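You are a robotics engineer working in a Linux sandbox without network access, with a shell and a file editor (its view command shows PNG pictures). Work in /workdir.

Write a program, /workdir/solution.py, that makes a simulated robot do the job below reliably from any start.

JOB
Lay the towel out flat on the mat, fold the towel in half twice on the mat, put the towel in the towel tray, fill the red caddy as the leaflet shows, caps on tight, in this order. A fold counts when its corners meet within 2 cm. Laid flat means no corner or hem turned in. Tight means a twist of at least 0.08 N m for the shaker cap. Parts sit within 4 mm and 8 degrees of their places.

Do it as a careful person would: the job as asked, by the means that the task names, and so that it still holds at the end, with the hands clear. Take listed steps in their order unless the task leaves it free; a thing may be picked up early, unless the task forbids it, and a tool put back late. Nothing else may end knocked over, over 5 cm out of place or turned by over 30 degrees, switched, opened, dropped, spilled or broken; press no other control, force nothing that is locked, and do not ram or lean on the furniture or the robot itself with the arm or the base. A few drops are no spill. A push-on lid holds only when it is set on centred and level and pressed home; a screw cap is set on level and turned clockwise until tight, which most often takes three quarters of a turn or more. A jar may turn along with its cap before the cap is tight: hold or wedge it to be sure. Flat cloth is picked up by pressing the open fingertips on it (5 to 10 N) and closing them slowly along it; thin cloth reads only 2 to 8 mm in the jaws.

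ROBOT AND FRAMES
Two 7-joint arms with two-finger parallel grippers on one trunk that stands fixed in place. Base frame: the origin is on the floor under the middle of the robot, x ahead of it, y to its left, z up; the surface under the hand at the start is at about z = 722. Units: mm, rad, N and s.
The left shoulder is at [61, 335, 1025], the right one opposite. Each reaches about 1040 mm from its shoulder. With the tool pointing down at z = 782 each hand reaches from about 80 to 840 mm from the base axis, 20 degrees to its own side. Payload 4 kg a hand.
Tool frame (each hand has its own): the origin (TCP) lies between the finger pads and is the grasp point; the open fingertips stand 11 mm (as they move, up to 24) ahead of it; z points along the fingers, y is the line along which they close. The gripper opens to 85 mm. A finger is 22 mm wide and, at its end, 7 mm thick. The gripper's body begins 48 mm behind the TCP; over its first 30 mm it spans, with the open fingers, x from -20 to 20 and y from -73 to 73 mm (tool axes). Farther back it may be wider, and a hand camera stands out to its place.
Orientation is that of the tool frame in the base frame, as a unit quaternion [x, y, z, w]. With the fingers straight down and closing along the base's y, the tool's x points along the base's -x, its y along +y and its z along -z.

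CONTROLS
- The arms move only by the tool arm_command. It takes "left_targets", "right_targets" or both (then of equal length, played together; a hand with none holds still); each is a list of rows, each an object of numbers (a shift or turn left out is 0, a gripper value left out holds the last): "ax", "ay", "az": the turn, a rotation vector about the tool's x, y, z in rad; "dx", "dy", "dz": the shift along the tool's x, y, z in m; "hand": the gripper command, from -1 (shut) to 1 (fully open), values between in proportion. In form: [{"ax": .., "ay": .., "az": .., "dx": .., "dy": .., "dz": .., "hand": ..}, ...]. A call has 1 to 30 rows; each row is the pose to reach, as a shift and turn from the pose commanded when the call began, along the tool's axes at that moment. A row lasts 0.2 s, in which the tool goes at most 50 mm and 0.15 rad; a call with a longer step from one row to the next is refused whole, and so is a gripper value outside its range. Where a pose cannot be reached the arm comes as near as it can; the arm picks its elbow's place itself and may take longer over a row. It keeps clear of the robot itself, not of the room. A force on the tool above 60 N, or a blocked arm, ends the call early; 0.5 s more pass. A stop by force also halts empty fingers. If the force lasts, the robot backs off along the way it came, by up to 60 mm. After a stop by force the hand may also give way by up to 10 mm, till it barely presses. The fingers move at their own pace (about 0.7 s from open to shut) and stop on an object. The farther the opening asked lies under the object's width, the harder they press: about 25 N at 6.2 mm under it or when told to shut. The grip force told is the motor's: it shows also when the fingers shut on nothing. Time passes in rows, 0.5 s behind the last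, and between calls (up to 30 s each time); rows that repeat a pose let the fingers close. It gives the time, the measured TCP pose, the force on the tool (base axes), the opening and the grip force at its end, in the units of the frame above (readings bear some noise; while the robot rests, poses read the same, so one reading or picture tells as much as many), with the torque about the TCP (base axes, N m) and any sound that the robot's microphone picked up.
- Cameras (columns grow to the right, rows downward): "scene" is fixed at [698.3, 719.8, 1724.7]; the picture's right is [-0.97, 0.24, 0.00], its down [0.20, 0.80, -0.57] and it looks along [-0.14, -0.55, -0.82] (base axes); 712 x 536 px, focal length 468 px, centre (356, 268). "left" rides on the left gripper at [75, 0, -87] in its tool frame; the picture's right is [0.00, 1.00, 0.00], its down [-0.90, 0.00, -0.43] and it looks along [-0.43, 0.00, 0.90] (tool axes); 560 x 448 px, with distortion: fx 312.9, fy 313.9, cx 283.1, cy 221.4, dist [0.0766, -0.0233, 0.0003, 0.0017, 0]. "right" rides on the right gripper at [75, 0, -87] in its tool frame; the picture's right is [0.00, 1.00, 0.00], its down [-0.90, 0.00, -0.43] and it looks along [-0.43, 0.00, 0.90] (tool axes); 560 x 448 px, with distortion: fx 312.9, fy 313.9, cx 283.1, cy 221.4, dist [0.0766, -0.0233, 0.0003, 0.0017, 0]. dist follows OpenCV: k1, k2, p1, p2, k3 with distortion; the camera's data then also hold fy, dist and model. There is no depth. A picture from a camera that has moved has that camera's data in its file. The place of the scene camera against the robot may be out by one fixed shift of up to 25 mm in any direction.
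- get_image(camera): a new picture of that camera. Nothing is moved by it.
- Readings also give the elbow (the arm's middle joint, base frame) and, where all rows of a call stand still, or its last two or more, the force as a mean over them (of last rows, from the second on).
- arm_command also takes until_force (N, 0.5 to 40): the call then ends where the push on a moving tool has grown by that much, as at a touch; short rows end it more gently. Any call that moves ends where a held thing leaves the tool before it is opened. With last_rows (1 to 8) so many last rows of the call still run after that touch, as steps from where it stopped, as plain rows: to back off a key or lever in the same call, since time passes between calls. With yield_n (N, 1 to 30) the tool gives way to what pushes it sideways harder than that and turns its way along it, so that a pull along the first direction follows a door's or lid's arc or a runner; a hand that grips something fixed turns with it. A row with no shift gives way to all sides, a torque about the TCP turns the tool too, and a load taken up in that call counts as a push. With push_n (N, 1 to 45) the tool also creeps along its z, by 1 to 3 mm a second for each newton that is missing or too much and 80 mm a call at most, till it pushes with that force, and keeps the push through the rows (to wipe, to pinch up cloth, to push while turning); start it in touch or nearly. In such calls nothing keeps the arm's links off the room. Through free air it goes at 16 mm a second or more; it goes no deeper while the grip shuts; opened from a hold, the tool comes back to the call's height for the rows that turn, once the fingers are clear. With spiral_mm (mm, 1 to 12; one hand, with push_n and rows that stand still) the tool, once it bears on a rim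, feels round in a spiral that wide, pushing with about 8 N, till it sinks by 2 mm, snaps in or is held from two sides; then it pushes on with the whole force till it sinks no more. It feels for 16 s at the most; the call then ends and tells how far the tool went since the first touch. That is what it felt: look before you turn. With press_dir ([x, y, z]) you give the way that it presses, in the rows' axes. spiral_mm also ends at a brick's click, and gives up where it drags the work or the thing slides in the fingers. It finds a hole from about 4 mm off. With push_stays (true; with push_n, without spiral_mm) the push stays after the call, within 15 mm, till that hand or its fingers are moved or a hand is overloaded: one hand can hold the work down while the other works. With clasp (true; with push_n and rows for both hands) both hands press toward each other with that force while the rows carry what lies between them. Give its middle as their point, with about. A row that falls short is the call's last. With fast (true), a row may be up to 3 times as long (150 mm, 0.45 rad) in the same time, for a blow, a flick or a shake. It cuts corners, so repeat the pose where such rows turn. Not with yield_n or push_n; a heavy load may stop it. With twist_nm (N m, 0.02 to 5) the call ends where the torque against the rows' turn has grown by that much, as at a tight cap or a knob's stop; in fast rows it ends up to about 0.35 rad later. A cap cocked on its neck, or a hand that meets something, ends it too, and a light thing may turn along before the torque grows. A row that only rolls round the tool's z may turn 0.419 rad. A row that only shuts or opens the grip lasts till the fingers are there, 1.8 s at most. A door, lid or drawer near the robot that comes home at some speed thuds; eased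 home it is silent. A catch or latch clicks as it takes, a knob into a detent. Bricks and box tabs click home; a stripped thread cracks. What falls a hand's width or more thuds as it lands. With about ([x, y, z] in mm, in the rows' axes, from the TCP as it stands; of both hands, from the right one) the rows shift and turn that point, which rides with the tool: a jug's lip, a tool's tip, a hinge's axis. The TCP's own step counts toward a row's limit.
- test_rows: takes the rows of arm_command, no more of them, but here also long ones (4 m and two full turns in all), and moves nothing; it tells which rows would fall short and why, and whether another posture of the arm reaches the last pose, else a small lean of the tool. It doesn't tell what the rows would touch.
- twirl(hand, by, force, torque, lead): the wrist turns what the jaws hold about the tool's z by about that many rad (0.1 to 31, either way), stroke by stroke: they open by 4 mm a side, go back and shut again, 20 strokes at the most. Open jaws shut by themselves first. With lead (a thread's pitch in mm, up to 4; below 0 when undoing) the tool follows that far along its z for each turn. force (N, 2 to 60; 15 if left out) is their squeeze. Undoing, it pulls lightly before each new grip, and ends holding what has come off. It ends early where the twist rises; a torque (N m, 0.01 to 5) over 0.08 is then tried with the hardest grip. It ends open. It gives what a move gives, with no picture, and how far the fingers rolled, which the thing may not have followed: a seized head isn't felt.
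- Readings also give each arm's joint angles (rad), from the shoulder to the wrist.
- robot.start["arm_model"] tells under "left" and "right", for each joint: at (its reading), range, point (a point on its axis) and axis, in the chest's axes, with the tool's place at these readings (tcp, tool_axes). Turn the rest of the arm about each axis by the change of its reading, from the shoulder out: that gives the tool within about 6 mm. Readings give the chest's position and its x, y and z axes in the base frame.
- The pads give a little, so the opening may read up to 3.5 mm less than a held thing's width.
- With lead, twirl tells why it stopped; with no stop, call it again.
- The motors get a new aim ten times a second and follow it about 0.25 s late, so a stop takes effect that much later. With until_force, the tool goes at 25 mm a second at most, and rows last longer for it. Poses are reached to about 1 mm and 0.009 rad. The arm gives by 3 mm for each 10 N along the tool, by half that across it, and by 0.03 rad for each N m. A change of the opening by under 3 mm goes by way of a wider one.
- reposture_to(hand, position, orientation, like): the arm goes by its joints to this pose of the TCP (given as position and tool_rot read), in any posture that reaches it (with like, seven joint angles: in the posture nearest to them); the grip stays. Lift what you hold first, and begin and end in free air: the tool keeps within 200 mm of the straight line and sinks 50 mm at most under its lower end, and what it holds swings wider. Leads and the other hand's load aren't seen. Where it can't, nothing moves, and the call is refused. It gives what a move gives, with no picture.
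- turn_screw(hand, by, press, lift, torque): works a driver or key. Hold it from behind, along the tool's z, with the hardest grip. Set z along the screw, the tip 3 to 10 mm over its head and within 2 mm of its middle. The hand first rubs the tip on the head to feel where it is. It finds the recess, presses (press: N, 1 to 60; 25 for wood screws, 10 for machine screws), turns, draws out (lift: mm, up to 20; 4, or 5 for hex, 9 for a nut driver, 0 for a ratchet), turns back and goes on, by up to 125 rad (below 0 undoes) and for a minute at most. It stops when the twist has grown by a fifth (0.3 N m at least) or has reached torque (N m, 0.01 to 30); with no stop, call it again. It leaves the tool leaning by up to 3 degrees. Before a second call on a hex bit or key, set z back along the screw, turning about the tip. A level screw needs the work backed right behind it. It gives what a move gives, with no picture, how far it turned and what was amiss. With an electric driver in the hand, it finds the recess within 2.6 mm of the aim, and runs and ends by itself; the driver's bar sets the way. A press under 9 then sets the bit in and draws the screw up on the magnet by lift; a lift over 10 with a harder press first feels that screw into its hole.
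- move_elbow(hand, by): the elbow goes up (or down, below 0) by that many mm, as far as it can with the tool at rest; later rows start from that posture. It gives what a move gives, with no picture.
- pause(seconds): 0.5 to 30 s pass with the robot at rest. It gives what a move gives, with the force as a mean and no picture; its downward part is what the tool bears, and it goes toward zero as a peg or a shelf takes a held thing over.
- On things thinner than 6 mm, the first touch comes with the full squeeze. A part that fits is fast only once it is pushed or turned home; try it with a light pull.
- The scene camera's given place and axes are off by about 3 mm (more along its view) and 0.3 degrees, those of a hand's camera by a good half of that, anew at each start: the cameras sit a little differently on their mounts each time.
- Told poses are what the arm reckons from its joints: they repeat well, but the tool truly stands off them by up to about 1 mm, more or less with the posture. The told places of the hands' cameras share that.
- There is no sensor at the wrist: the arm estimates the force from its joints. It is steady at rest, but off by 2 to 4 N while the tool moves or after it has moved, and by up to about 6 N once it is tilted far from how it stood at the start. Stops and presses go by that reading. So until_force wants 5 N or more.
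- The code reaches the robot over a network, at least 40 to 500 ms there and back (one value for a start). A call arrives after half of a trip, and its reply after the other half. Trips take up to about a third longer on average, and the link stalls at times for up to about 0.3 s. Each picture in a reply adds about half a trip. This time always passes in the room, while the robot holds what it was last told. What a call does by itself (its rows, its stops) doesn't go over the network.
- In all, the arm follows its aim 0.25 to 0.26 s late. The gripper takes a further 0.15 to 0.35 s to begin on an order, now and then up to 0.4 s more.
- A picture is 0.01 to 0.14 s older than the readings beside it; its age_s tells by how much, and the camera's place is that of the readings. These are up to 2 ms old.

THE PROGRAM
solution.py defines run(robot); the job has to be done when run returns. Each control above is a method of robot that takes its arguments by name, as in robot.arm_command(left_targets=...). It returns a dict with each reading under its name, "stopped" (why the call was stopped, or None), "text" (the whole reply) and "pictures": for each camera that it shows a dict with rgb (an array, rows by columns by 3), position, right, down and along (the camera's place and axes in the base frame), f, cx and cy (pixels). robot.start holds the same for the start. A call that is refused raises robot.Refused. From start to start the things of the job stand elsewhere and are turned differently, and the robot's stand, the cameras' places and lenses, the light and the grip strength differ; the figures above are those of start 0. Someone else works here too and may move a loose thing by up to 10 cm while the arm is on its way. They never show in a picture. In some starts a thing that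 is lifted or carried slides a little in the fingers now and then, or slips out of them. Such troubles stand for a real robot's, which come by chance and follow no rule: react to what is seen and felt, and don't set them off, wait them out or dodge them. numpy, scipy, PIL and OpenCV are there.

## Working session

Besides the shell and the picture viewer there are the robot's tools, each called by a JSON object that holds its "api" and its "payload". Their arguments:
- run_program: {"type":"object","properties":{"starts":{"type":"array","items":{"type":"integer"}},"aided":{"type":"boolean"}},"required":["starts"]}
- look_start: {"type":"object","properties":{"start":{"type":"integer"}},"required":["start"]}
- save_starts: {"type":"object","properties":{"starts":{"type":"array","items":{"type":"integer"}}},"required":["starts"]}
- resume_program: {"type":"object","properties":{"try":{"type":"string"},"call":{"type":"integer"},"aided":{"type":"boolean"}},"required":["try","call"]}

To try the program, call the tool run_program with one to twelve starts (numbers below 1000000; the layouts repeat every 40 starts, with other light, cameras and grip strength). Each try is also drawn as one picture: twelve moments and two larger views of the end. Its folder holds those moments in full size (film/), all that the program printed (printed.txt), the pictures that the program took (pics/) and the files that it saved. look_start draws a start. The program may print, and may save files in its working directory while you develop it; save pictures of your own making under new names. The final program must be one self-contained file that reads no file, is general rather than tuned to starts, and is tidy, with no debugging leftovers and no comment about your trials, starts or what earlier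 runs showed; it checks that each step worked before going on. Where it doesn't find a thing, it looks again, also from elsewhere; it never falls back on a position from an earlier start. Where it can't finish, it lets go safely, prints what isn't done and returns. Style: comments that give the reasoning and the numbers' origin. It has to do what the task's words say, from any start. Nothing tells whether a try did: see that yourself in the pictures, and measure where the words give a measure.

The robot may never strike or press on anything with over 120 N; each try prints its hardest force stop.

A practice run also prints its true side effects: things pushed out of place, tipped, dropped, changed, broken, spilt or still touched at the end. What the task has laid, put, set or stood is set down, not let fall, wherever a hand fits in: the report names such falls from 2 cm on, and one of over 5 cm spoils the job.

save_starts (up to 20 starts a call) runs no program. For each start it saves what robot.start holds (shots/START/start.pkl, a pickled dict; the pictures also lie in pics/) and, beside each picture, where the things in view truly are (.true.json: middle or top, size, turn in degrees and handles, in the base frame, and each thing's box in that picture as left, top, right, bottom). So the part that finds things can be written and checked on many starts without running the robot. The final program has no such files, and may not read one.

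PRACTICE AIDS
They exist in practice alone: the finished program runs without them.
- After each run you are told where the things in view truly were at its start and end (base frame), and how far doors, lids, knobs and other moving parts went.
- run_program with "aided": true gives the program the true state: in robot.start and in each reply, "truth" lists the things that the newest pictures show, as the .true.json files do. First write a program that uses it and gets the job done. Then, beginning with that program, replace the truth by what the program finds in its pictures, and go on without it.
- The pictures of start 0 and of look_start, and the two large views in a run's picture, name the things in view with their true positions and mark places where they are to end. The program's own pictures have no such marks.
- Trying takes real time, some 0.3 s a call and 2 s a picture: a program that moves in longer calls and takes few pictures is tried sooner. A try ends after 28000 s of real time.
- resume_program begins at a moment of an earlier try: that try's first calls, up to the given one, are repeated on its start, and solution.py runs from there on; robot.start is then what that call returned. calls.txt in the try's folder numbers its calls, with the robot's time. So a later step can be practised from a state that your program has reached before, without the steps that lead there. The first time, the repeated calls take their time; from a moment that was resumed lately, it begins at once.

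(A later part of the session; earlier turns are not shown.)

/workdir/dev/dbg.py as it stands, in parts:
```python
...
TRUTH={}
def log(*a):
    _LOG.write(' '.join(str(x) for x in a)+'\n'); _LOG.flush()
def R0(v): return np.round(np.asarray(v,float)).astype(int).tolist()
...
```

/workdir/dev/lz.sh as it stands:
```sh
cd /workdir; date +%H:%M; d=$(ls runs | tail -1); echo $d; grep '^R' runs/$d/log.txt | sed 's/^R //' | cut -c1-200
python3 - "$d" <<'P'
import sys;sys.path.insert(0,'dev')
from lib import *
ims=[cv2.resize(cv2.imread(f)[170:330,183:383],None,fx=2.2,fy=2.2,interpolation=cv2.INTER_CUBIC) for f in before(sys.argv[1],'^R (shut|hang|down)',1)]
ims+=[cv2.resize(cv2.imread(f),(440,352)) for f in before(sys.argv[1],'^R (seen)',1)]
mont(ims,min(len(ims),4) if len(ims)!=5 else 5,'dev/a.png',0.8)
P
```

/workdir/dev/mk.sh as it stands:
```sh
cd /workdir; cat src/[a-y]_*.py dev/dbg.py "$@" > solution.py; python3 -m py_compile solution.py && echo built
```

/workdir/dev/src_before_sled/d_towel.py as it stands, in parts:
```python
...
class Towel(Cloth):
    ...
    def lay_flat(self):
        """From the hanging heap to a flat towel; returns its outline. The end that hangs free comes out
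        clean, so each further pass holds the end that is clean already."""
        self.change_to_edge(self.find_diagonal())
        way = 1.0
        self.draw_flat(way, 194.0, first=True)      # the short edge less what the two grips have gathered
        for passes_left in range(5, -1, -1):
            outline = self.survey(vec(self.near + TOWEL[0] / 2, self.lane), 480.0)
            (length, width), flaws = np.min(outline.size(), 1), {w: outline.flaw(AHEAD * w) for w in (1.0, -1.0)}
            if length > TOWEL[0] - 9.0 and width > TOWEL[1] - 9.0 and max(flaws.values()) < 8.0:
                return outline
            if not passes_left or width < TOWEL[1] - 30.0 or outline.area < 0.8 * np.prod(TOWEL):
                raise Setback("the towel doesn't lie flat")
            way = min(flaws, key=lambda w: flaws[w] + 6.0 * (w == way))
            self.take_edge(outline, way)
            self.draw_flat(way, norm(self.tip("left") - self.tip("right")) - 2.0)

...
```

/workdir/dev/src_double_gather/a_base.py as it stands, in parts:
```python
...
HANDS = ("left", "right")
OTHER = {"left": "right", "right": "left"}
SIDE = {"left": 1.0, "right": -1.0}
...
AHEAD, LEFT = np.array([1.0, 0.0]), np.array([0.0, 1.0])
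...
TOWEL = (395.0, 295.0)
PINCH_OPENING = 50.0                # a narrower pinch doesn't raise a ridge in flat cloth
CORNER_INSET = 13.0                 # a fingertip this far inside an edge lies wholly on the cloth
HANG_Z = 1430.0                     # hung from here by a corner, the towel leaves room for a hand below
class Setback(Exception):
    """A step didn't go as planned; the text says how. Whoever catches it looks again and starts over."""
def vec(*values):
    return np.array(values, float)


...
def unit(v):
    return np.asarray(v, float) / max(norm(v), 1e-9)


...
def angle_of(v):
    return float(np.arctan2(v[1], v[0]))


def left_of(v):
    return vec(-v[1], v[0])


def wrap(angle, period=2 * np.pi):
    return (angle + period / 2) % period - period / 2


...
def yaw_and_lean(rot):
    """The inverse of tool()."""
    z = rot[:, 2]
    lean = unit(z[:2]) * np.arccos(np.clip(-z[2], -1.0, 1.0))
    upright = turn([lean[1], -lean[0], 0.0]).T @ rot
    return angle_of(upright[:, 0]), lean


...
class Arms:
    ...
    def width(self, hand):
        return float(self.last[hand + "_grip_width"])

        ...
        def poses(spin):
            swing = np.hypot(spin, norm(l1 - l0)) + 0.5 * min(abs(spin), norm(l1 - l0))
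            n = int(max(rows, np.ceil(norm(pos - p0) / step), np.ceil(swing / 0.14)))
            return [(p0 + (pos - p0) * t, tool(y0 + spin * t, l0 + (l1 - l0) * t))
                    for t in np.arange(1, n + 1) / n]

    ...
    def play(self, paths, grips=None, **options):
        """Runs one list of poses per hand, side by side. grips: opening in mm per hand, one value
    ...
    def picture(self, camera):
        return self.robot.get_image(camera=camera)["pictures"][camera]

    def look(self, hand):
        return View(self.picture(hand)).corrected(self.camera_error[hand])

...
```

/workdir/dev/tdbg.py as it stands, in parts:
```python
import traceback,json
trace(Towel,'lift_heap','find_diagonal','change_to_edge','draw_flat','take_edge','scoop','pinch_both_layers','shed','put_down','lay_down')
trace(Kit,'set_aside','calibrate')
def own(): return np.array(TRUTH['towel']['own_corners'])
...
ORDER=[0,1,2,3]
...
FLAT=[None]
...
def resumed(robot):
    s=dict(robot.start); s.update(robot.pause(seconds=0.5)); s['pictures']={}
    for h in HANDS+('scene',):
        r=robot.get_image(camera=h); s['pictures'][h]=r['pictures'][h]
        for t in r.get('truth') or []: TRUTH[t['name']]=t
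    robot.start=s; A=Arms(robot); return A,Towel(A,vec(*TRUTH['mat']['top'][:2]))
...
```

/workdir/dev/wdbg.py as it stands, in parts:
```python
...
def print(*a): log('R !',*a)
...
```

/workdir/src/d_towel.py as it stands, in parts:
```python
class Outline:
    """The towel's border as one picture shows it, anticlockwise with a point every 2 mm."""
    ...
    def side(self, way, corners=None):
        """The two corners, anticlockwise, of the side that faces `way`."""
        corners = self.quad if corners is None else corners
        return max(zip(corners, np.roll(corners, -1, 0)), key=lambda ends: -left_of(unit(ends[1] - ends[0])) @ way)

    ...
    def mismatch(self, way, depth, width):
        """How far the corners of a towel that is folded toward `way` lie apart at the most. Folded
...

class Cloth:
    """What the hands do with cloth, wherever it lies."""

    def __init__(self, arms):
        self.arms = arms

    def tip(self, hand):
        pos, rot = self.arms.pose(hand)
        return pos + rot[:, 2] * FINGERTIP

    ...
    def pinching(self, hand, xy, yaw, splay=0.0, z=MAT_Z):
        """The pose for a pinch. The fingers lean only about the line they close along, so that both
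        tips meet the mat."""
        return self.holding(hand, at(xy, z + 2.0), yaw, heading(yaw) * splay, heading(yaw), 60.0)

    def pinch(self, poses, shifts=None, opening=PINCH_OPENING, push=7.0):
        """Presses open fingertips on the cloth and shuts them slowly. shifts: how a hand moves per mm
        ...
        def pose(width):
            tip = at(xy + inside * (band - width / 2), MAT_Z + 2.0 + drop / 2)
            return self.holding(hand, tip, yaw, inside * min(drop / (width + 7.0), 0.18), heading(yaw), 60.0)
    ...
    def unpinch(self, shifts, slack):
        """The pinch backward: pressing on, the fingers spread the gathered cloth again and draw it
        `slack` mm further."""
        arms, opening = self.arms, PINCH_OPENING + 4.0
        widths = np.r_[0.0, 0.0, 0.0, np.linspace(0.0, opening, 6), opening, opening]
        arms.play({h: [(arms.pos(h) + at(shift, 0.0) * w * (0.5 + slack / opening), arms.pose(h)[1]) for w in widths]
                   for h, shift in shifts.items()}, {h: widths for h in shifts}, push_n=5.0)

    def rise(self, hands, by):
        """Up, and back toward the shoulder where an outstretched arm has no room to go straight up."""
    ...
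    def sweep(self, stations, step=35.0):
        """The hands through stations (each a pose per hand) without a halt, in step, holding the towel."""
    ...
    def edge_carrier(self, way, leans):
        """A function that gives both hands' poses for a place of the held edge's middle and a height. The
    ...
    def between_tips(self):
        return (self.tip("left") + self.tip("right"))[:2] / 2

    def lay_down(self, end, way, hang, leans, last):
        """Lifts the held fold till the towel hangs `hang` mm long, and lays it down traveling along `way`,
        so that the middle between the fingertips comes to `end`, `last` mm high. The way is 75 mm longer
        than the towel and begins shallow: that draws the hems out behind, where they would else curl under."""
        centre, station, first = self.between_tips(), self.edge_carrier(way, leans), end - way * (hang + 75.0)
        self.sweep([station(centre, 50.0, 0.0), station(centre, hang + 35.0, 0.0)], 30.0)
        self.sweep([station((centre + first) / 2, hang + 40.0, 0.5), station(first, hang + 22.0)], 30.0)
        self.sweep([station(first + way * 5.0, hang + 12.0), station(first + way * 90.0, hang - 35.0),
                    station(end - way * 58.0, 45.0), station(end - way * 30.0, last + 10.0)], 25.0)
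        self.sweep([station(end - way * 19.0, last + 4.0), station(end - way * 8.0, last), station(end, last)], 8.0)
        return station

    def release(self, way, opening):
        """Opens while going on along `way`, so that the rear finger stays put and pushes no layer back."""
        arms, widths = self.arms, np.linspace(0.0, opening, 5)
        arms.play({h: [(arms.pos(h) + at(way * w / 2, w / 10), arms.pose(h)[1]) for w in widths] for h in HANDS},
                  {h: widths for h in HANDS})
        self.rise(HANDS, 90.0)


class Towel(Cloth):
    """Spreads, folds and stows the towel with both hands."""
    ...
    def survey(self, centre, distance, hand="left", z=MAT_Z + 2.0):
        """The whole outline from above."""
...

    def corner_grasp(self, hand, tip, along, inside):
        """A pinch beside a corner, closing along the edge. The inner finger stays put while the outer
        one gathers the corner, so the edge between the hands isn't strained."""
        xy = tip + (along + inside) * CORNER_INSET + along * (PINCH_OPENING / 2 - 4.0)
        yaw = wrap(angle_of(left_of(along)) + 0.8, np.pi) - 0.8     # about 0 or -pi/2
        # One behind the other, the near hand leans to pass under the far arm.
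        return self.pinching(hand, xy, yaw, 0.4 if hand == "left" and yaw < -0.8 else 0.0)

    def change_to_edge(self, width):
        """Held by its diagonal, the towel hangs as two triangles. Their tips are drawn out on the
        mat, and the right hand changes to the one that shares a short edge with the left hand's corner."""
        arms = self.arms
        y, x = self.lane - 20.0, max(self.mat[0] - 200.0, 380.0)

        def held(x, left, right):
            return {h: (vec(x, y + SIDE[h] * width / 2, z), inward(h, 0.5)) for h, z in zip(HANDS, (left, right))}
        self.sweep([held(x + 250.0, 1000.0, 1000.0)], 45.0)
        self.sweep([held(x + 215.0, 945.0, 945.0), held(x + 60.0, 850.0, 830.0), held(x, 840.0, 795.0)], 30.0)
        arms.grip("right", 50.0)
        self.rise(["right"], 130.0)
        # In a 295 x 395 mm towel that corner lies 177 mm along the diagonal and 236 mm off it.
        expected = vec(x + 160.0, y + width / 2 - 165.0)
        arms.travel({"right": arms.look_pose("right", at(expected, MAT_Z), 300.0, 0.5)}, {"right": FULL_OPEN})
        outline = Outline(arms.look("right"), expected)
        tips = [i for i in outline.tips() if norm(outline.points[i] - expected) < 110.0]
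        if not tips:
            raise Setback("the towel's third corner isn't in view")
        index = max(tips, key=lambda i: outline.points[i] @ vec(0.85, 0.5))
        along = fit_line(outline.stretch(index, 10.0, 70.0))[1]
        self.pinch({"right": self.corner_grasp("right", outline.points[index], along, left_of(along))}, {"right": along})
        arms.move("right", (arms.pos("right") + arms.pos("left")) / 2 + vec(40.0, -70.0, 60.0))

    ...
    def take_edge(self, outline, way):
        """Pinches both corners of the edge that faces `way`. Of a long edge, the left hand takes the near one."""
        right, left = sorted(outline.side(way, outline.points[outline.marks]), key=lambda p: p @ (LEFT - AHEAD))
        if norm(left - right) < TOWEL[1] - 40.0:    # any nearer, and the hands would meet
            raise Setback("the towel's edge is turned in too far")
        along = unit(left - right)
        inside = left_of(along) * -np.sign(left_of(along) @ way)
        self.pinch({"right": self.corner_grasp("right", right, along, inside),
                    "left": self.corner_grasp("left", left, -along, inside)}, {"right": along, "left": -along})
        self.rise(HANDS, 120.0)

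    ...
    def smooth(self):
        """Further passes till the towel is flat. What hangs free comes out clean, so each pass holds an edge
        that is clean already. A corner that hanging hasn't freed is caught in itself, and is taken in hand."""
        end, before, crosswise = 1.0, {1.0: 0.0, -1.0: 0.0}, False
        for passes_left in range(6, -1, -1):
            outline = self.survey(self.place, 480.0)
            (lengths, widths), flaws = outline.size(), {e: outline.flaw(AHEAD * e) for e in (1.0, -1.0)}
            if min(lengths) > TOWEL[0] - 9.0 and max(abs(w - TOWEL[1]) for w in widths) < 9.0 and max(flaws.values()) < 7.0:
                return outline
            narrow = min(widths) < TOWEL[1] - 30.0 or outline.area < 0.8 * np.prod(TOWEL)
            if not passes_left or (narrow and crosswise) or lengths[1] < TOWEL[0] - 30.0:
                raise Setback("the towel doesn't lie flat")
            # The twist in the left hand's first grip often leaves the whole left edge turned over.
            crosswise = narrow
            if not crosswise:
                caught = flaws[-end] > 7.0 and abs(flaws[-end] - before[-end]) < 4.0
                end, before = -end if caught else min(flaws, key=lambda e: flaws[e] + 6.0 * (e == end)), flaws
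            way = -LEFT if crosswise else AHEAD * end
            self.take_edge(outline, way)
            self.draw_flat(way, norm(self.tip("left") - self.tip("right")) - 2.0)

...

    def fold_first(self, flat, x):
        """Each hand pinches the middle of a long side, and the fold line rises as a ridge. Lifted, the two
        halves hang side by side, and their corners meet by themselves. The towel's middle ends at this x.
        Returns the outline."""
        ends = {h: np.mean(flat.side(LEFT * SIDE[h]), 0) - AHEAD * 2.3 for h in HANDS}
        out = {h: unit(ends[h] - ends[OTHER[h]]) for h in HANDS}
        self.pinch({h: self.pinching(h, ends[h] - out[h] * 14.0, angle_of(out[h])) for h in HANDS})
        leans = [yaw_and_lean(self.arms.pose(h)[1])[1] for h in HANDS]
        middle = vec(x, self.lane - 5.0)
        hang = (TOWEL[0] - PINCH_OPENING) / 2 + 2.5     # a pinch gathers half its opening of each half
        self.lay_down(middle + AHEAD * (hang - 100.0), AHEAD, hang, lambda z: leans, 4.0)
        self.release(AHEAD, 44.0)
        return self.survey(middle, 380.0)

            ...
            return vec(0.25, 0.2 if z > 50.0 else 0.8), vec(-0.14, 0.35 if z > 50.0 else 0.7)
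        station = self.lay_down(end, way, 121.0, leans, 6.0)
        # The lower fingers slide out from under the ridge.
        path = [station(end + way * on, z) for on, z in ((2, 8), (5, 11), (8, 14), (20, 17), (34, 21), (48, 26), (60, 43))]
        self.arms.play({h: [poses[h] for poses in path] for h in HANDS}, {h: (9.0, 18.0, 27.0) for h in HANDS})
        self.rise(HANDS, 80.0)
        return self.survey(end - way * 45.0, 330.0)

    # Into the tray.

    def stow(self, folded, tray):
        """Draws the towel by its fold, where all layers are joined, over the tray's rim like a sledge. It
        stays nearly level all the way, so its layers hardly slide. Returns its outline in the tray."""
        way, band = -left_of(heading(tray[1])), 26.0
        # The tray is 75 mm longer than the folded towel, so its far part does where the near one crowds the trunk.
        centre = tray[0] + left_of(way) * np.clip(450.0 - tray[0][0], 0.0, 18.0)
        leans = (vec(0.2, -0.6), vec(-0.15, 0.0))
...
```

View /workdir/dev/a.png

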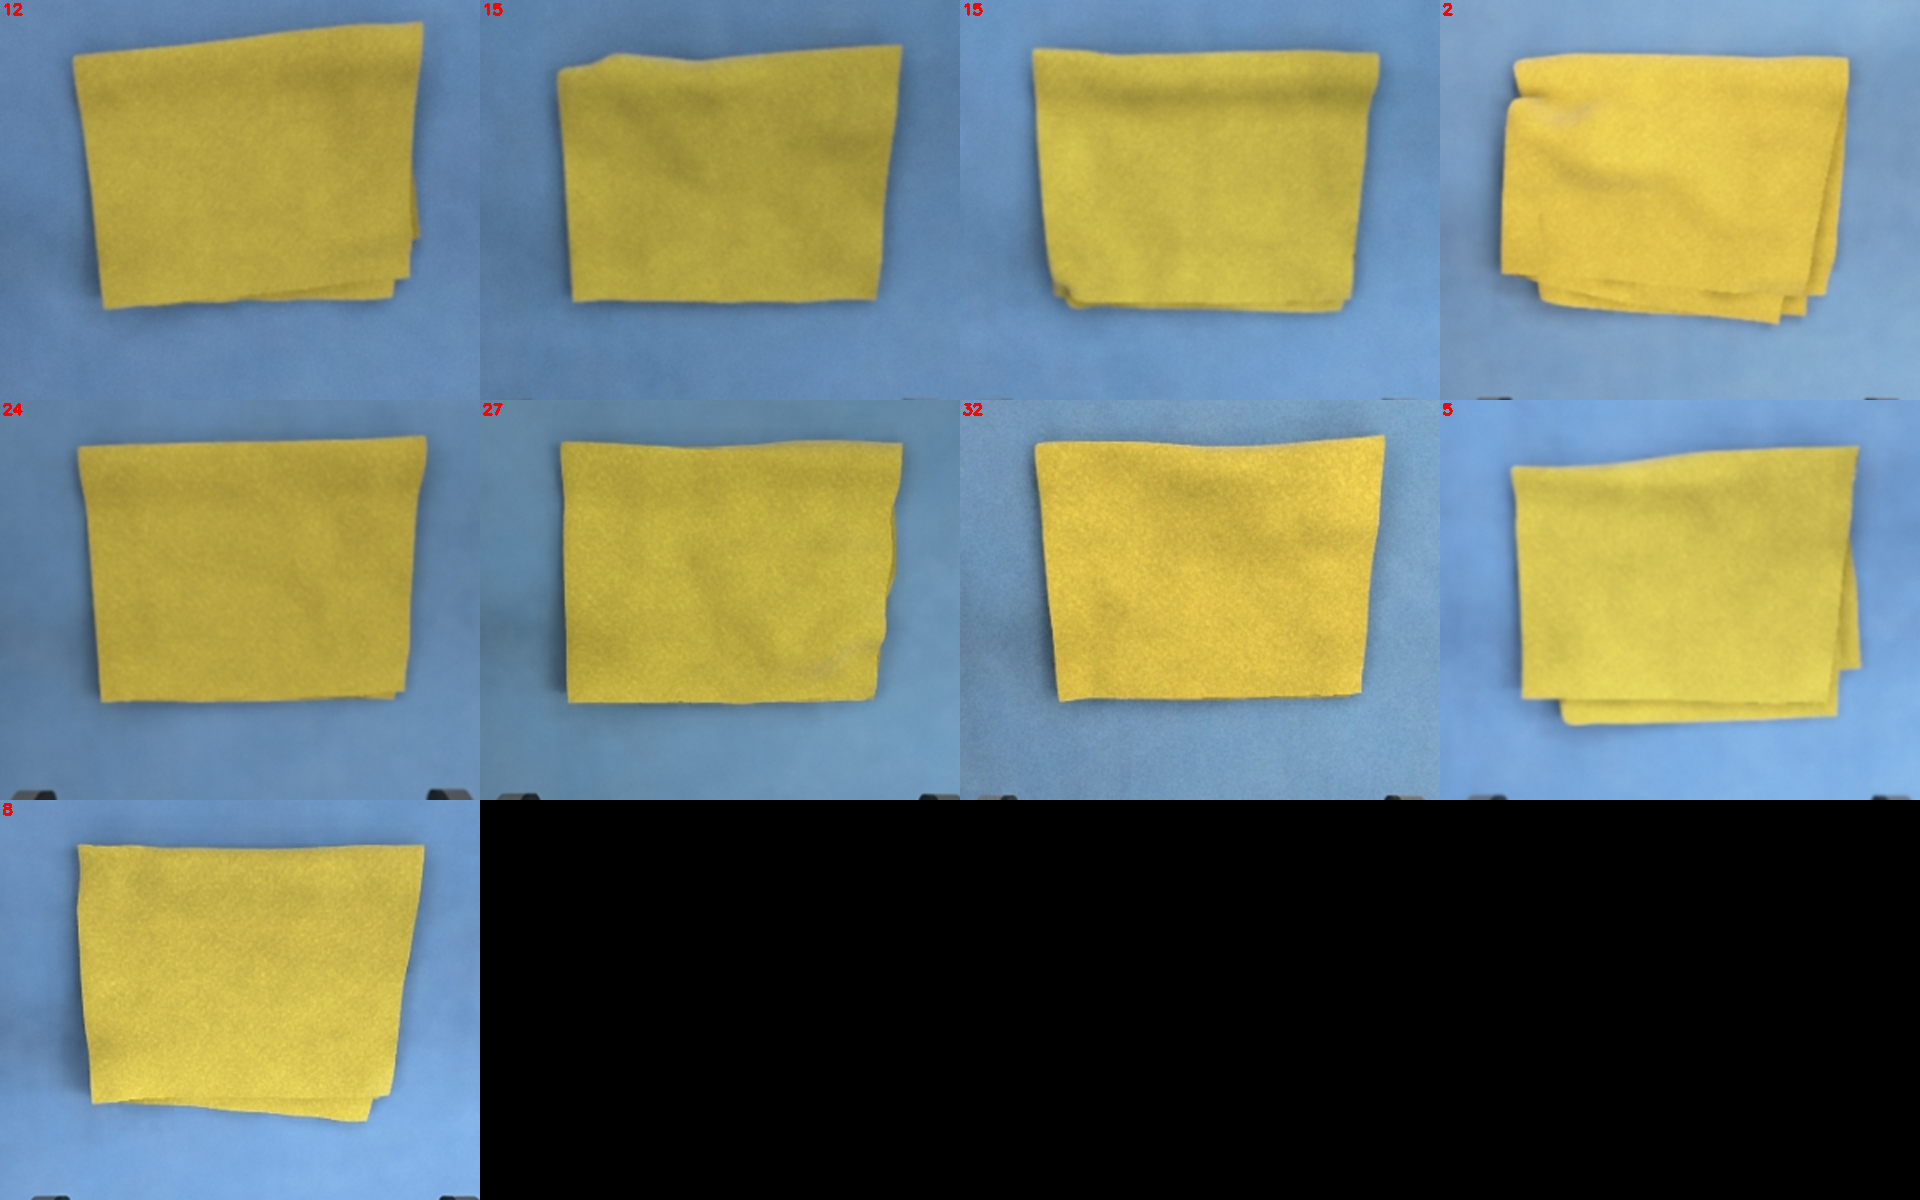

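```bash
cd /workdir; for n in 110 111 112 113 114 115 116 117 118 119 120; do for d in runs/${n}_*; do echo $d; grep -E '^R (variant|shut|hang|down|seen 330)' $d/log.txt | cut -c1-170; done; done; sed -n 1,400p runs/120_*/log.txt | grep -v pic | sed -n 1,30p | cut -c1-220
```

```text
runs/110_start11
R variant 1 80 68 -4
R hang [[-25,-19,-98],[-25,-18,-105],[-19,-12,-107],[-23,-5,-105]] top 34 [5.9, 4.1]
R down [[-26,-106,-5],[-27,-106,-7],[-21,-106,-9],[-26,-97,-9]] top 35 [5.5, 4.1]
R seen 330 [203, 202, 153, 142] 10 [[-1,-3],[-3,-3],[4,-2],[-1,7]] dz 3 top 24
runs/111_start11
runs/112_start11
R variant (16.0, 78.0, 3.0)
runs/113_start11
R variant (16.0, 78.0, 3.0)
R shut [[-23,-113,-2],[-21,-114,-3],[-20,114,-3],[-24,112,-1]] top 28 [16.3, 15.2]
R shut [[-17,-90,-3],[-14,-96,-4],[-21,74,-4],[-24,73,-2]] top 51 [4.8, 7.0]
R hang [[-7,-5,-88],[-11,-6,-108],[-18,1,-77],[-23,12,-73]] top 50 [4.8, 6.7]
R down [[-31,57,-9],[-18,102,-10],[-21,77,-8],[-24,76,-5]] top 45 [4.8, 6.7]
R seen 330 [199, 205, 147, 161] 47 [[-8,-22],[6,23],[2,0],[0,0]] dz 4 top 21
R seen 330 [202, 196, 149, 164] 28 [[-3,4],[2,17],[1,-11],[0,-11]] dz 4 top 21
runs/114_start11
R variant (22.0, 22.0, 0.6, 0.25, 0.0)
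runs/115_start11
R variant (38.0, 22.0, 0.6, 0.25, 0.0)
R hang [[-26,-7,-100],[123,-101,-183],[195,14,-183],[-20,33,-90]] top 19 [2.2, 2.2]
R down [[-34,52,-12],[116,45,-14],[192,132,-14],[-25,114,-14]] top 21 [2.2, 2.2]
R seen 330 [265, 179, 234, 172] pairs [0, 0] [151, -4]
runs/116_start11
R variant ((66, 34), (80, 30)) 2.0 9.0 10.0 3.0
R shut [[-21,-130,-1],[-18,-131,-2],[-23,133,-2],[-27,131,0]] top 23 [32.9, 32.6]
R shut [[-25,-103,-2],[-22,-104,-3],[-21,112,-3],[-26,108,0]] top 38 [26.6, 26.6]
R shut [[-28,-95,-3],[-26,-96,-4],[-12,115,-4],[-19,106,-2]] top 40 [12.6, 6.3]
R hang [[-13,2,-107],[-20,6,-108],[-6,11,-126],[-20,8,-105]] top 39 [12.6, 3.7]
R down [[-27,95,-9],[-25,105,-8],[-10,126,-9],[-23,109,-5]] top 34 [12.9, 4.1]
R seen 330 [206, 204, 150, 169] 37 [[-6,-14],[-4,-3],[12,18],[-2,0]] dz 4 top 20
runs/117_start11
R variant ((60, 0),) 0.0 9.0 10.0 3.0
R shut [[-20,-118,-3],[-18,-120,-4],[-21,123,-4],[-25,121,-2]] top 25 [7.0, 4.1]
R hang [[-20,-4,-118],[-21,-2,-121],[-16,4,-124],[-20,3,-118]] top 24 [4.4, 3.7]
R down [[-27,106,-10],[-25,115,-8],[-20,123,-8],[-23,121,-5]] top 21 [4.8, 3.7]
R seen 330 [204, 201, 152, 151] 18 [[-3,-10],[-1,-1],[4,7],[1,4]] dz 5 top 21
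runs/118_start11
R variant ((60, 0),) 1.5 9.0 10.0 3.0
R shut [[-22,-118,-2],[-19,-119,-3],[-26,120,-3],[-30,118,-1]] top 27 [6.3, 11.5]
R hang [[-17,2,-118],[-24,4,-119],[-17,10,-123],[-24,12,-116]] top 25 [4.8, 11.1]
R down [[-30,109,-8],[-30,116,-6],[-21,123,-6],[-26,118,-2]] top 21 [4.8, 11.1]
R seen 330 [207, 205, 149, 153] 17 [[-4,-8],[-3,0],[6,6],[1,1]] dz 6 top 20
R seen 330 [207, 199, 147, 155] 17 [[-6,-5],[-4,1],[7,6],[4,-1]] dz 5 top 21
runs/119_start11
R variant ((60, 0),) 0.0 (7.0, 7.0)
R shut [[-20,-119,-2],[-17,-120,-3],[-21,120,-3],[-25,118,-1]] top 26 [5.9, 4.1]
R hang [[-20,3,-121],[-18,5,-124],[-15,11,-125],[-19,12,-119]] top 24 [5.5, 3.7]
R down [[-25,113,-8],[-22,121,-6],[-19,125,-6],[-23,122,-2]] top 18 [5.9, 3.7]
R seen 330 [205, 205, 149, 153] 14 [[-3,-7],[1,1],[3,5],[-1,2]] dz 6 top 23
R down [[-15,133,-2],[-11,141,0],[-9,144,0],[-16,136,4]] top 20 [0.0, 85.1]
R seen 330 [206, 205, 147, 157] 13 [[-2,-6],[2,2],[4,6],[-2,-2]] dz 6 top 23
R down [[-15,138,-3],[-11,146,-1],[-9,149,-1],[-16,141,3]] top 19 [0.0, 85.1]
R seen 330 [206, 205, 147, 157] 13 [[-2,-6],[2,2],[4,6],[-3,-2]] dz 6 top 23
R seen 330 [204, 201, 143, 160] 14 [[-1,-5],[3,2],[4,6],[-5,-4]] dz 6 top 24
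runs/120_start11
R variant -6.0
R shut [[-20,-114,-2],[-18,-115,-3],[-24,131,-3],[-28,128,-1]] top 22 [10.7, 4.8]
R shut [[-22,-118,-3],[-21,-119,-4],[-28,115,-1],[-28,115,-1]] top 27 [4.4, 4.1]
R hang [[-17,10,-121],[-18,13,-123],[-22,18,-117],[-22,18,-117]] top 25 [4.1, 3.7]
R down [[-22,115,-8],[-19,122,-6],[-24,120,-5],[-24,120,-5]] top 19 [4.4, 4.1]
R seen 330 [209, 201, 148, 187] 45 [[0,-5],[2,3],[-2,1],[-2,1]] dz 2 top 18
R seen 330 [208, 196, 142, 190] 47 [[-2,-4],[2,3],[0,0],[0,0]] dz 3 top 22
R variant -6.0
> pinch_both_layers Outline
  [267|7] n13 l [465,-96,804]>[465,-96,804] w62.5 F[1,-2,0] r [649,-93,804]>[650,-93,805] w62.5 F[-1,0,-1]  
  [270|9] n10 l [475,-96,760]>[476,-96,759] w62.5 F[1,-4,1] r [639,-93,760]>[640,-94,759] w62.5 F[0,0,0] {'until_force': 14.0} 
  [271|11] n2 l [475,-96,750]>[475,-95,750] w62.5 F[1,-3,1] r [639,-93,750]>[640,-92,751] w62.5 F[0,0,0]  
  [281|36] n10 l [475,-96,750]>[478,-99,750] w10.7 F[1,-2,10] r [639,-93,751]>[640,-94,749] w4.8 F[-1,-2,10] {'push_n': 9.0} 
R shut [[-20,-114,-2],[-18,-115,-3],[-24,131,-3],[-28,128,-1]] top 22 [10.7, 4.8]
  [287|57] n11 l [478,-99,750]>[476,-97,746] w54.4 F[0,-1,5] r [640,-94,749]>[638,-94,745] w54.8 F[0,0,4] {'push_n': 5.0} 
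  [288|60] n2 l [476,-97,836]>[476,-96,833] w54.0 F[2,-3,-1] r [638,-94,835]>[638,-94,831] w54.8 F[-1,0,0]  
  [292|62] n13 l [557,-29,1005]>[557,-29,1005] w84.7 F[0,-3,0] r [430,-468,1080]>[430,-467,1081] w85.1 F[-1,0,0]  
  [295|66] n2 l [556,-20,1075]>[556,-20,1074] w84.7 F[1,-2,0] r [430,-468,1080]>[429,-468,1080] w85.1 F[0,0,0]  
  [297|68] n2 l [556,-27,1145]>[556,-28,1145] w84.7 F[1,-1,0] r [430,-468,1080]>[430,-467,1081] w85.1 F[0,0,0]  
R seen 380 [199, 197, 294, 294] pairs [0, 0] [1, -2]
  [302|71] n13 l [466,-83,804]>[466,-82,804] w62.2 F[0,-2,-1] r [648,-85,804]>[648,-84,802] w62.5 F[0,0,0]  
  [305|74] n10 l [476,-83,760]>[476,-82,760] w62.2 F[0,-2,-1] r [639,-85,760]>[638,-86,760] w62.5 F[-1,0,1] {'until_force': 14.0} 
  [307|75] n3 l [476,-83,750]>[475,-82,749] w62.2 F[1,-2,1] r [639,-85,750]>[639,-84,750] w62.5 F[0,-1,0]  
  [317|108] n10 l [476,-83,749]>[479,-87,750] w4.4 F[0,-5,9] r [639,-85,750]>[640,-84,749] w4.1 F[0,0,9] {'push_n': 9.0} 
R shut [[-22,-118,-3],[-21,-119,-4],[-28,115,-1],[-28,115,-1]] top 27 [4.4, 4.1]
< pinch_both_layers None
> lay_down [558.1, -87.5] [-0.0, -1.0] 121.0 6.0
  [322|125] n10 l [478,-92,903]>[478,-90,895] w4.1 F[0,-3,0] r [639,-93,902]>[637,-93,894] w3.7 F[0,-1,0]  
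R hang [[-17,10,-121],[-18,13,-123],[-22,18,-117],[-22,18,-117]] top 25 [4.1, 3.7]
  [326|143] n8 l [476,104,890]>[476,104,892] w4.1 F[1,-2,-1] r [637,100,889]>[636,101,888] w3.7 F[1,0,0]  
  [330|160] n12 l [477,-75,756]>[477,-74,755] w4.1 F[1,-4,1] r [637,-73,758]>[637,-73,758] w3.7 F[2,-1,0]  
  [332|167] n5 l [475,-103,748]>[476,-103,748] w4.4 F[1,-2,2] r [637,-103,748]>[637,-103,748] w4.1 F[1,0,2]  
R down [[-22,115,-8],[-19,122,-6],[-24,120,-5],[-24,120,-5]] top 19 [4.4, 4.1]
< lay_down function
  [335|178] n7 l [472,-160,787]>[472,-160,787] w27.4 F[1,-3,1] r [637,-163,785]>[637,-163,786] w26.6 F[1,0,0]  
  [336|179] n2 l [472,-160,867]>[472,-160,867] w27.4 F[2,-2,1] r [637,-163,866]>[637,-163,866] w26.6 F[0,-2,-1]  
  [341|182] n17 l [557,17,955]>[556,18,956] w85.1 F[2,-2,-1] r [430,-468,1080]>[430,-468,1079] w85.1 F[0,-1,0]  
```

```bash
cd /workdir; cp -r src dev/src_121; python3 - <<'P'
s=open('src/d_towel.py').read()
def rep(a,b):
    global s
    assert s.count(a)==1,(s.count(a),a); s=s.replace(a,b)
a=s.index("    def lay_down("); b=s.index("    def release(")
s=s[:a]+'''    def lay_down(self, end, way, hang):
        """Lifts the held ridge till the towel hangs `hang` mm long, lays it down traveling along `way`, and
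        lets go with the middle between the fingertips at `end`."""
        splays = [yaw_and_lean(self.arms.pose(h)[1])[1] for h in HANDS]

        def leans(z):
            # Round a bend each layer falls about 3 mm per rad behind the next, and stays so once the hems lie
            # on each other. With the fingers trailing, the bend at their tips undoes the one at the mat.
            # Low down, the gripper's body limits that.
            return [splay - way * np.interp(z, (45.0, hang - 35.0, hang + 22.0, hang + 35.0), (LOW_LEAN, LEAN, LEAN, 0.0)) for splay in splays]
        # The way is 75 mm longer than the towel and begins shallow: that draws the hems out behind,
        # where they would else curl under.
        centre, station, first = self.between_tips(), self.edge_carrier(way, leans), end - way * (hang + 75.0)
        self.sweep([station(centre, hang + 35.0, 0.0)], 30.0)
        self.sweep([station((centre + first) / 2, hang + 29.0, 0.5), station(first, hang + 22.0)], 30.0)
        self.sweep([station(first + way * 5.0, hang + 12.0), station(first + way * 90.0, hang - 35.0),
                    station(end - way * 58.0, 45.0), station(end - way * 30.0, 16.0)], 25.0)
        self.sweep([station(end - way * 19.0, 10.0), station(end - way * 8.0, 6.0), station(end, 6.0)], 8.0)
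        # The lower fingers slide out from under the ridge.
        path = [station(end + way * on, z) for on, z in ((2, 8), (5, 11), (8, 14), (20, 17), (34, 21), (48, 26), (60, 43))]
        self.arms.play({h: [poses[h] for poses in path] for h in HANDS}, {h: (9.0, 18.0, 27.0) for h in HANDS})
        self.rise(HANDS, 80.0)

'''+s[b:]
rep("class Cloth:","LEAN, LOW_LEAN = 1.15, 0.75\n\n\nclass Cloth:")
a=s.index("    def fold_first("); b=s.index("    # Into the tray.")
s=s[:a]+'''    def raise_ridge(self, outline, across, inset, splay, jammed):
        """The left hand pinches the middle of the side that faces `across`, the right hand that of the other,
        and the fold line rises as a ridge. Pinched off its middle, the cloth may arch over flat and hold the
        jaws apart (`jammed`: from which opening on, for each hand); it is then spread and pinched again."""
        for shift in (0.0, 2.0, -2.0):
            ends = {h: np.mean(outline.side(across * SIDE[h]), 0) + left_of(across) * shift for h in HANDS}
            out = {h: unit(ends[h] - ends[OTHER[h]]) for h in HANDS}
            self.pinch({h: self.pinching(h, ends[h] - out[h] * inset, angle_of(out[h]), splay) for h in HANDS},
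                       opening=RIDGE_OPENING, push=9.0)
            if all(self.arms.width(h) < limit for h, limit in zip(HANDS, jammed)):
                return
            self.unpinch({h: np.zeros(2) for h in HANDS}, 0.0)
            self.rise(HANDS, 90.0)
            outline = self.survey(outline.middle, 480.0 if across[1] else 380.0)
        raise Setback("the fingers don't get a clean ridge")

    def fold_first(self, flat, x):
        """Lifted by the ridge, the two halves hang side by side, and their corners meet by themselves.
        The towel's middle ends at this x. Returns the outline."""
        middle, hang = vec(x, self.lane - 5.0), (TOWEL[0] - RIDGE_OPENING) / 2 + 4.5
        self.raise_ridge(flat, LEFT, 18.0, 0.0, (6.0, 6.0))
        self.lay_down(middle + AHEAD * (hang - 100.0), AHEAD, hang)
        return self.survey(middle, 380.0)

    def fold_second(self, once):
        """The same crosswise, with one hand behind the other, splayed to keep clear of each other. The fold
        ends facing the tray. Returns the outline."""
        end = vec(once.middle[0], self.lane)
        # At the far end the layers are joined, so the inner one can't drop out of a jammed pinch.
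        self.raise_ridge(once, -AHEAD, 22.0, -0.18, (8.5, 25.0))
        self.lay_down(end, -LEFT, (TOWEL[1] - RIDGE_OPENING) / 2 + 4.5)
        return self.survey(end + LEFT * 45.0, 330.0)

'''+s[b:]
rep('''    def corner_grasp(self, hand, tip, along, inside):
        """A pinch beside a corner, closing along the edge. The inner finger stays put while the outer
        one gathers the corner, so the edge between the hands isn't strained."""''','''    def corner_grasp(self, hand, tip, along, inside, yaw):
        """A pinch beside a corner, closing along the edge, with the camera toward about `yaw`. The inner
        finger stays put while the outer one gathers the corner, so the edge between the hands isn't strained."""''')
rep("yaw = wrap(angle_of(left_of(along)) + 0.8, np.pi) - 0.8     # about 0 or -pi/2","yaw += wrap(angle_of(left_of(along)) - yaw, np.pi)")
rep('outline.points[index], along, left_of(along))}','outline.points[index], along, left_of(along), 0.7)}')
rep('''        self.pinch({"right": self.corner_grasp("right", right, along, inside),
                    "left": self.corner_grasp("left", left, -along, inside)}, {"right": along, "left": -along})''','''        yaw = 0.0 if way[0] else -np.pi / 2
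        self.pinch({"right": self.corner_grasp("right", right, along, inside, yaw),
                    "left": self.corner_grasp("left", left, -along, inside, yaw)}, {"right": along, "left": -along})''')
rep("max(flaws.values()) < 7.0","max(flaws.values()) < 8.0")
rep("flaws[-end] > 7.0","flaws[-end] > 8.0")
open('src/d_towel.py','w').write(s)
s=open('src/a_base.py').read()
rep("CORNER_INSET = 13.0 ","RIDGE_OPENING = 62.0                # a fold line pinched this wide rises sharp and centres itself\nCORNER_INSET = 13.0 ")
open('src/a_base.py','w').write(s)
P
sed -i "s/'pinch_both_layers'/'raise_ridge'/" dev/tdbg.py dev/wdbg.py
grep -n "FLAT\|flat" runs/121_start14/log.txt | head; grep -n "" runs/121_start14/calls.txt | sed -n 1,5p; python3 - <<'P'
import re
L=open('/workdir/runs/121_start14/log.txt').read().split('\n')
for i,l in enumerate(L):
    if 'R FLAT' in l: print(L[i-3][:80],L[i+1][:80])
P
```

```text
123:> draw_flat [1.0, 0.0] 194.0
132:< draw_flat None
135:F flat [374, 391, 290, 289] [8, 2] 0.925 0.97 11 err [4, 2, 6, 12]
143:> draw_flat [-1.0, -0.0] 167.28
152:< draw_flat None
155:F flat [385, 395, 291, 286] [2, 4] 0.935 1.0 9 err [0, 3, 4, 3]
163:> draw_flat [1.0, 0.0] 168.28
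172:< draw_flat None
177:F flat [392, 394, 291, 291] [4, 5] 0.951 1.0 7 err [2, 3, 4, 4]
178:R FLAT @618
1:1 5.4 s arm_command
2:2 5.5 s get_image
3:3 5.8 s get_image
4:4 7.9 s arm_command
5:5 8.1 s get_image
  [273|618] n2 l [541,57,1175]>[541,57,1175] w85.2 F[0,0,2] r [430,-368,1080]>[4   [279|622] n24 l [539,130,803]>[538,131,803] w50.4 F[0,0,0] r [541,-133,803]>[5
  [807|1768] n2 l [540,56,1175]>[539,56,1175] w85.2 F[1,0,0] r [430,-368,1080]>[   [813|1772] n24 l [527,124,803]>[526,124,802] w50.4 F[0,0,1] r [545,-138,803]>[
```

```bash
cd /workdir; awk '$2>=270 && $2<=280' runs/121_start14/calls.txt; cat > dev/snap.py <<'P'
def snap(A,w):
    A.picture('left'); C=own()[ORDER]; t=Cloth(A).tip('left'); two=abs(Cloth(A).tip('left')[1]-Cloth(A).tip('right')[1])<100
    if two: D=(C-t).T
    else:
        F=FLAT[0]; far=F[:,0]>F[:,0].mean(); lf=F[:,1]>F[:,1].mean(); idx=[int(np.argmax((far==a)&(lf==b))) for b in (True,False) for a in (True,False)]
        D=(own()[idx]-np.array([t,t,Cloth(A).tip('right'),Cloth(A).tip('right')])).T
    log('R',w,str(R0(D if w=='hang' else D[:2])).replace(', ',','),'top',round(TRUTH['towel']['top_z']-t[2]),[A.width(h) for h in HANDS])
_pi=Towel.pinch
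def _pinch(self,poses,*a,**k):
    _pi(self,poses,*a,**k)
    if k.get('push')==9.0: snap(self.arms,'shut')
Towel.pinch=_pinch
_sw=Towel.sweep; _K=[99]
def _sweep(self,*a,**k):
    _K[0]+=1
    _sw(self,*a,**k)
    if _K[0] in SNAPS: snap(self.arms,{2:'hang',4:'down'}[_K[0]])
Towel.sweep=_sweep
_ld=Towel.lay_down
def _ldw(self,*a):
    _K[0]=0
    try: return _ld(self,*a)
    finally: _K[0]=99
Towel.lay_down=_ldw
SNAPS=(2,4)
P
cat > dev/e54.py <<'P'
def body(robot):
    A,T=resumed(robot); FLAT[0]=own(); o=Outline(A.look('left')); log('R variant',LEAN,LOW_LEAN)
    o=T.fold_first(o,max(T.mat[0]-90,520)); o.mismatch(AHEAD,199.0,296.0)
    o=T.fold_second(o); o.mismatch(-LEFT,148.0,200.0)
    o=T.stow(o,(T.mat+(-90,-395),0.0)); o.mismatch(-LEFT,148.0,200.0)
P
bash dev/mk.sh dev/tdbg.py dev/snap.py dev/e54.py
```

```text
150 270.9 s arm_command
151 271.0 s get_image
152 272.9 s arm_command
153 273.0 s get_image
154 278.6 s arm_command
built
```

{"api": "resume_program", "payload": {"try": "121_start14", "call": 153, "aided": true}}

```text
start 14: the program ran to its end; ended at 389 s after 54 calls; force stops 0; side effects: none; picture: runs/122_start14/film.png
truly, at the start (base frame, mm): towel middle [747.0, 207.0, 740.0], its own corners [[707.0, 252.0, 723.0], [811.0, 253.0, 731.0], [778.0, 194.0, 752.0], [642.0, 101.0, 723.0]], 27% lying open; mat top [600.0, 105.0, 722.0], turned -90.0 degrees; tray top [510.0, -290.0, 724.0], turned -90.0 degrees; spill kit caddy middle [508.0, 307.0, 738.0], turned -141.0 degrees; absorber bottle middle [627.0, 465.0, 757.0], turned 61.0 degrees; eyewash bottle middle [379.0, 590.0, 757.0], turned -78.0 degrees; bag roll middle [663.0, 271.0, 757.0], turned 88.0 degrees; test strip tube middle [369.0, 405.0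, 750.0], turned 119.0 degrees; hazard tape middle [855.0, 511.0, 729.0], turned 47.0 degrees; glove pack middle [807.0, 383.0, 751.0], turned 74.0 degrees; shaker cap middle [686.0, 383.0, 727.0], turned -13.0 degrees; dust cap middle [678.0, 568.0, 730.0], turned 23.0 degrees
truly, at the end (base frame, mm): towel middle [514.0, -282.0, 728.0], its own corners [[412.0, -221.0, 727.0], [415.0, -222.0, 725.0], [415.0, -220.0, 726.0], [445.0, -189.0, 743.0]], 29% lying open; mat top [600.0, 105.0, 722.0], turned -90.0 degrees; tray top [510.0, -290.0, 724.0], turned -90.0 degrees; spill kit caddy middle [508.0, 307.0, 738.0], turned -141.0 degrees; absorber bottle middle [627.0, 465.0, 757.0], turned 61.0 degrees; eyewash bottle middle [379.0, 590.0, 757.0], turned -78.0 degrees; bag roll middle [663.0, 271.0, 757.0], turned 88.0 degrees; test strip tube middle [369.0, 405.0, 750.0], turned 119.0 degrees; hazard tape middle [855.0, 511.0, 729.0], turned 47.0 degrees; glove pack middle [807.0, 383.0, 751.0], turned 74.0 degrees; shaker cap middle [686.0, 383.0, 727.0], turned -13.0 degrees; dust cap middle [678.0, 568.0, 730.0], turned 23.0 degrees; towel tray middle [510.0, -290.0, 735.0], turned -90.0 degrees; leaflet middle [816.0, -318.0, 804.0], turned -91.0 degrees; lockout padlock middle [440.0, -643.0, 755.0], turned -8.0 degrees; pocket lamp middle [523.0, -658.0, 753.0], turned -90.0 degrees
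```

```bash
cd /workdir; bash dev/lz.sh; grep -v pic runs/$(ls runs | tail -1)/log.txt | cut -c1-200 | grep -n "reach\|stopped"
```

```text
10:04
122_start14
variant 1.15 0.75
shut [[166,-170,167,-169],[26,21,-17,-21]] top 18 [3.6, 3.6]
hang [[3,2,6,-4],[21,8,-18,-22],[-168,-172,-168,-155]] top 10 [3.2, 3.6]
down [[-165,-177,-164,-158],[22,11,-23,-28]] top 25 [3.2, 3.6]
seen 380 [202, 176, 286, 301] pairs [11, 10] [-7, 6]
mis 33 [199, 296]
shut [[-17,-23,-18,-29],[-119,-113,126,114]] top 28 [3.6, 3.6]
hang [[-23,-25,3,-24],[-2,4,4,8],[-117,-115,-140,-103]] top 14 [3.6, 3.6]
down [[-24,-26,3,-25],[116,114,152,120]] top 22 [3.6, 4.0]
seen 330 [203, 200, 155, 183] 48 [[-6,-10],[-8,-11],[22,26],[-8,-6]] dz 2 top 19
mis 61 [148, 200]
w left 3.2
w right 2.4
seen 330 [205, 201, 150, 189] 49 [[-7,-9],[-7,-7],[23,24],[-10,-8]] dz 18 top 21
mis 66 [148, 200]
```

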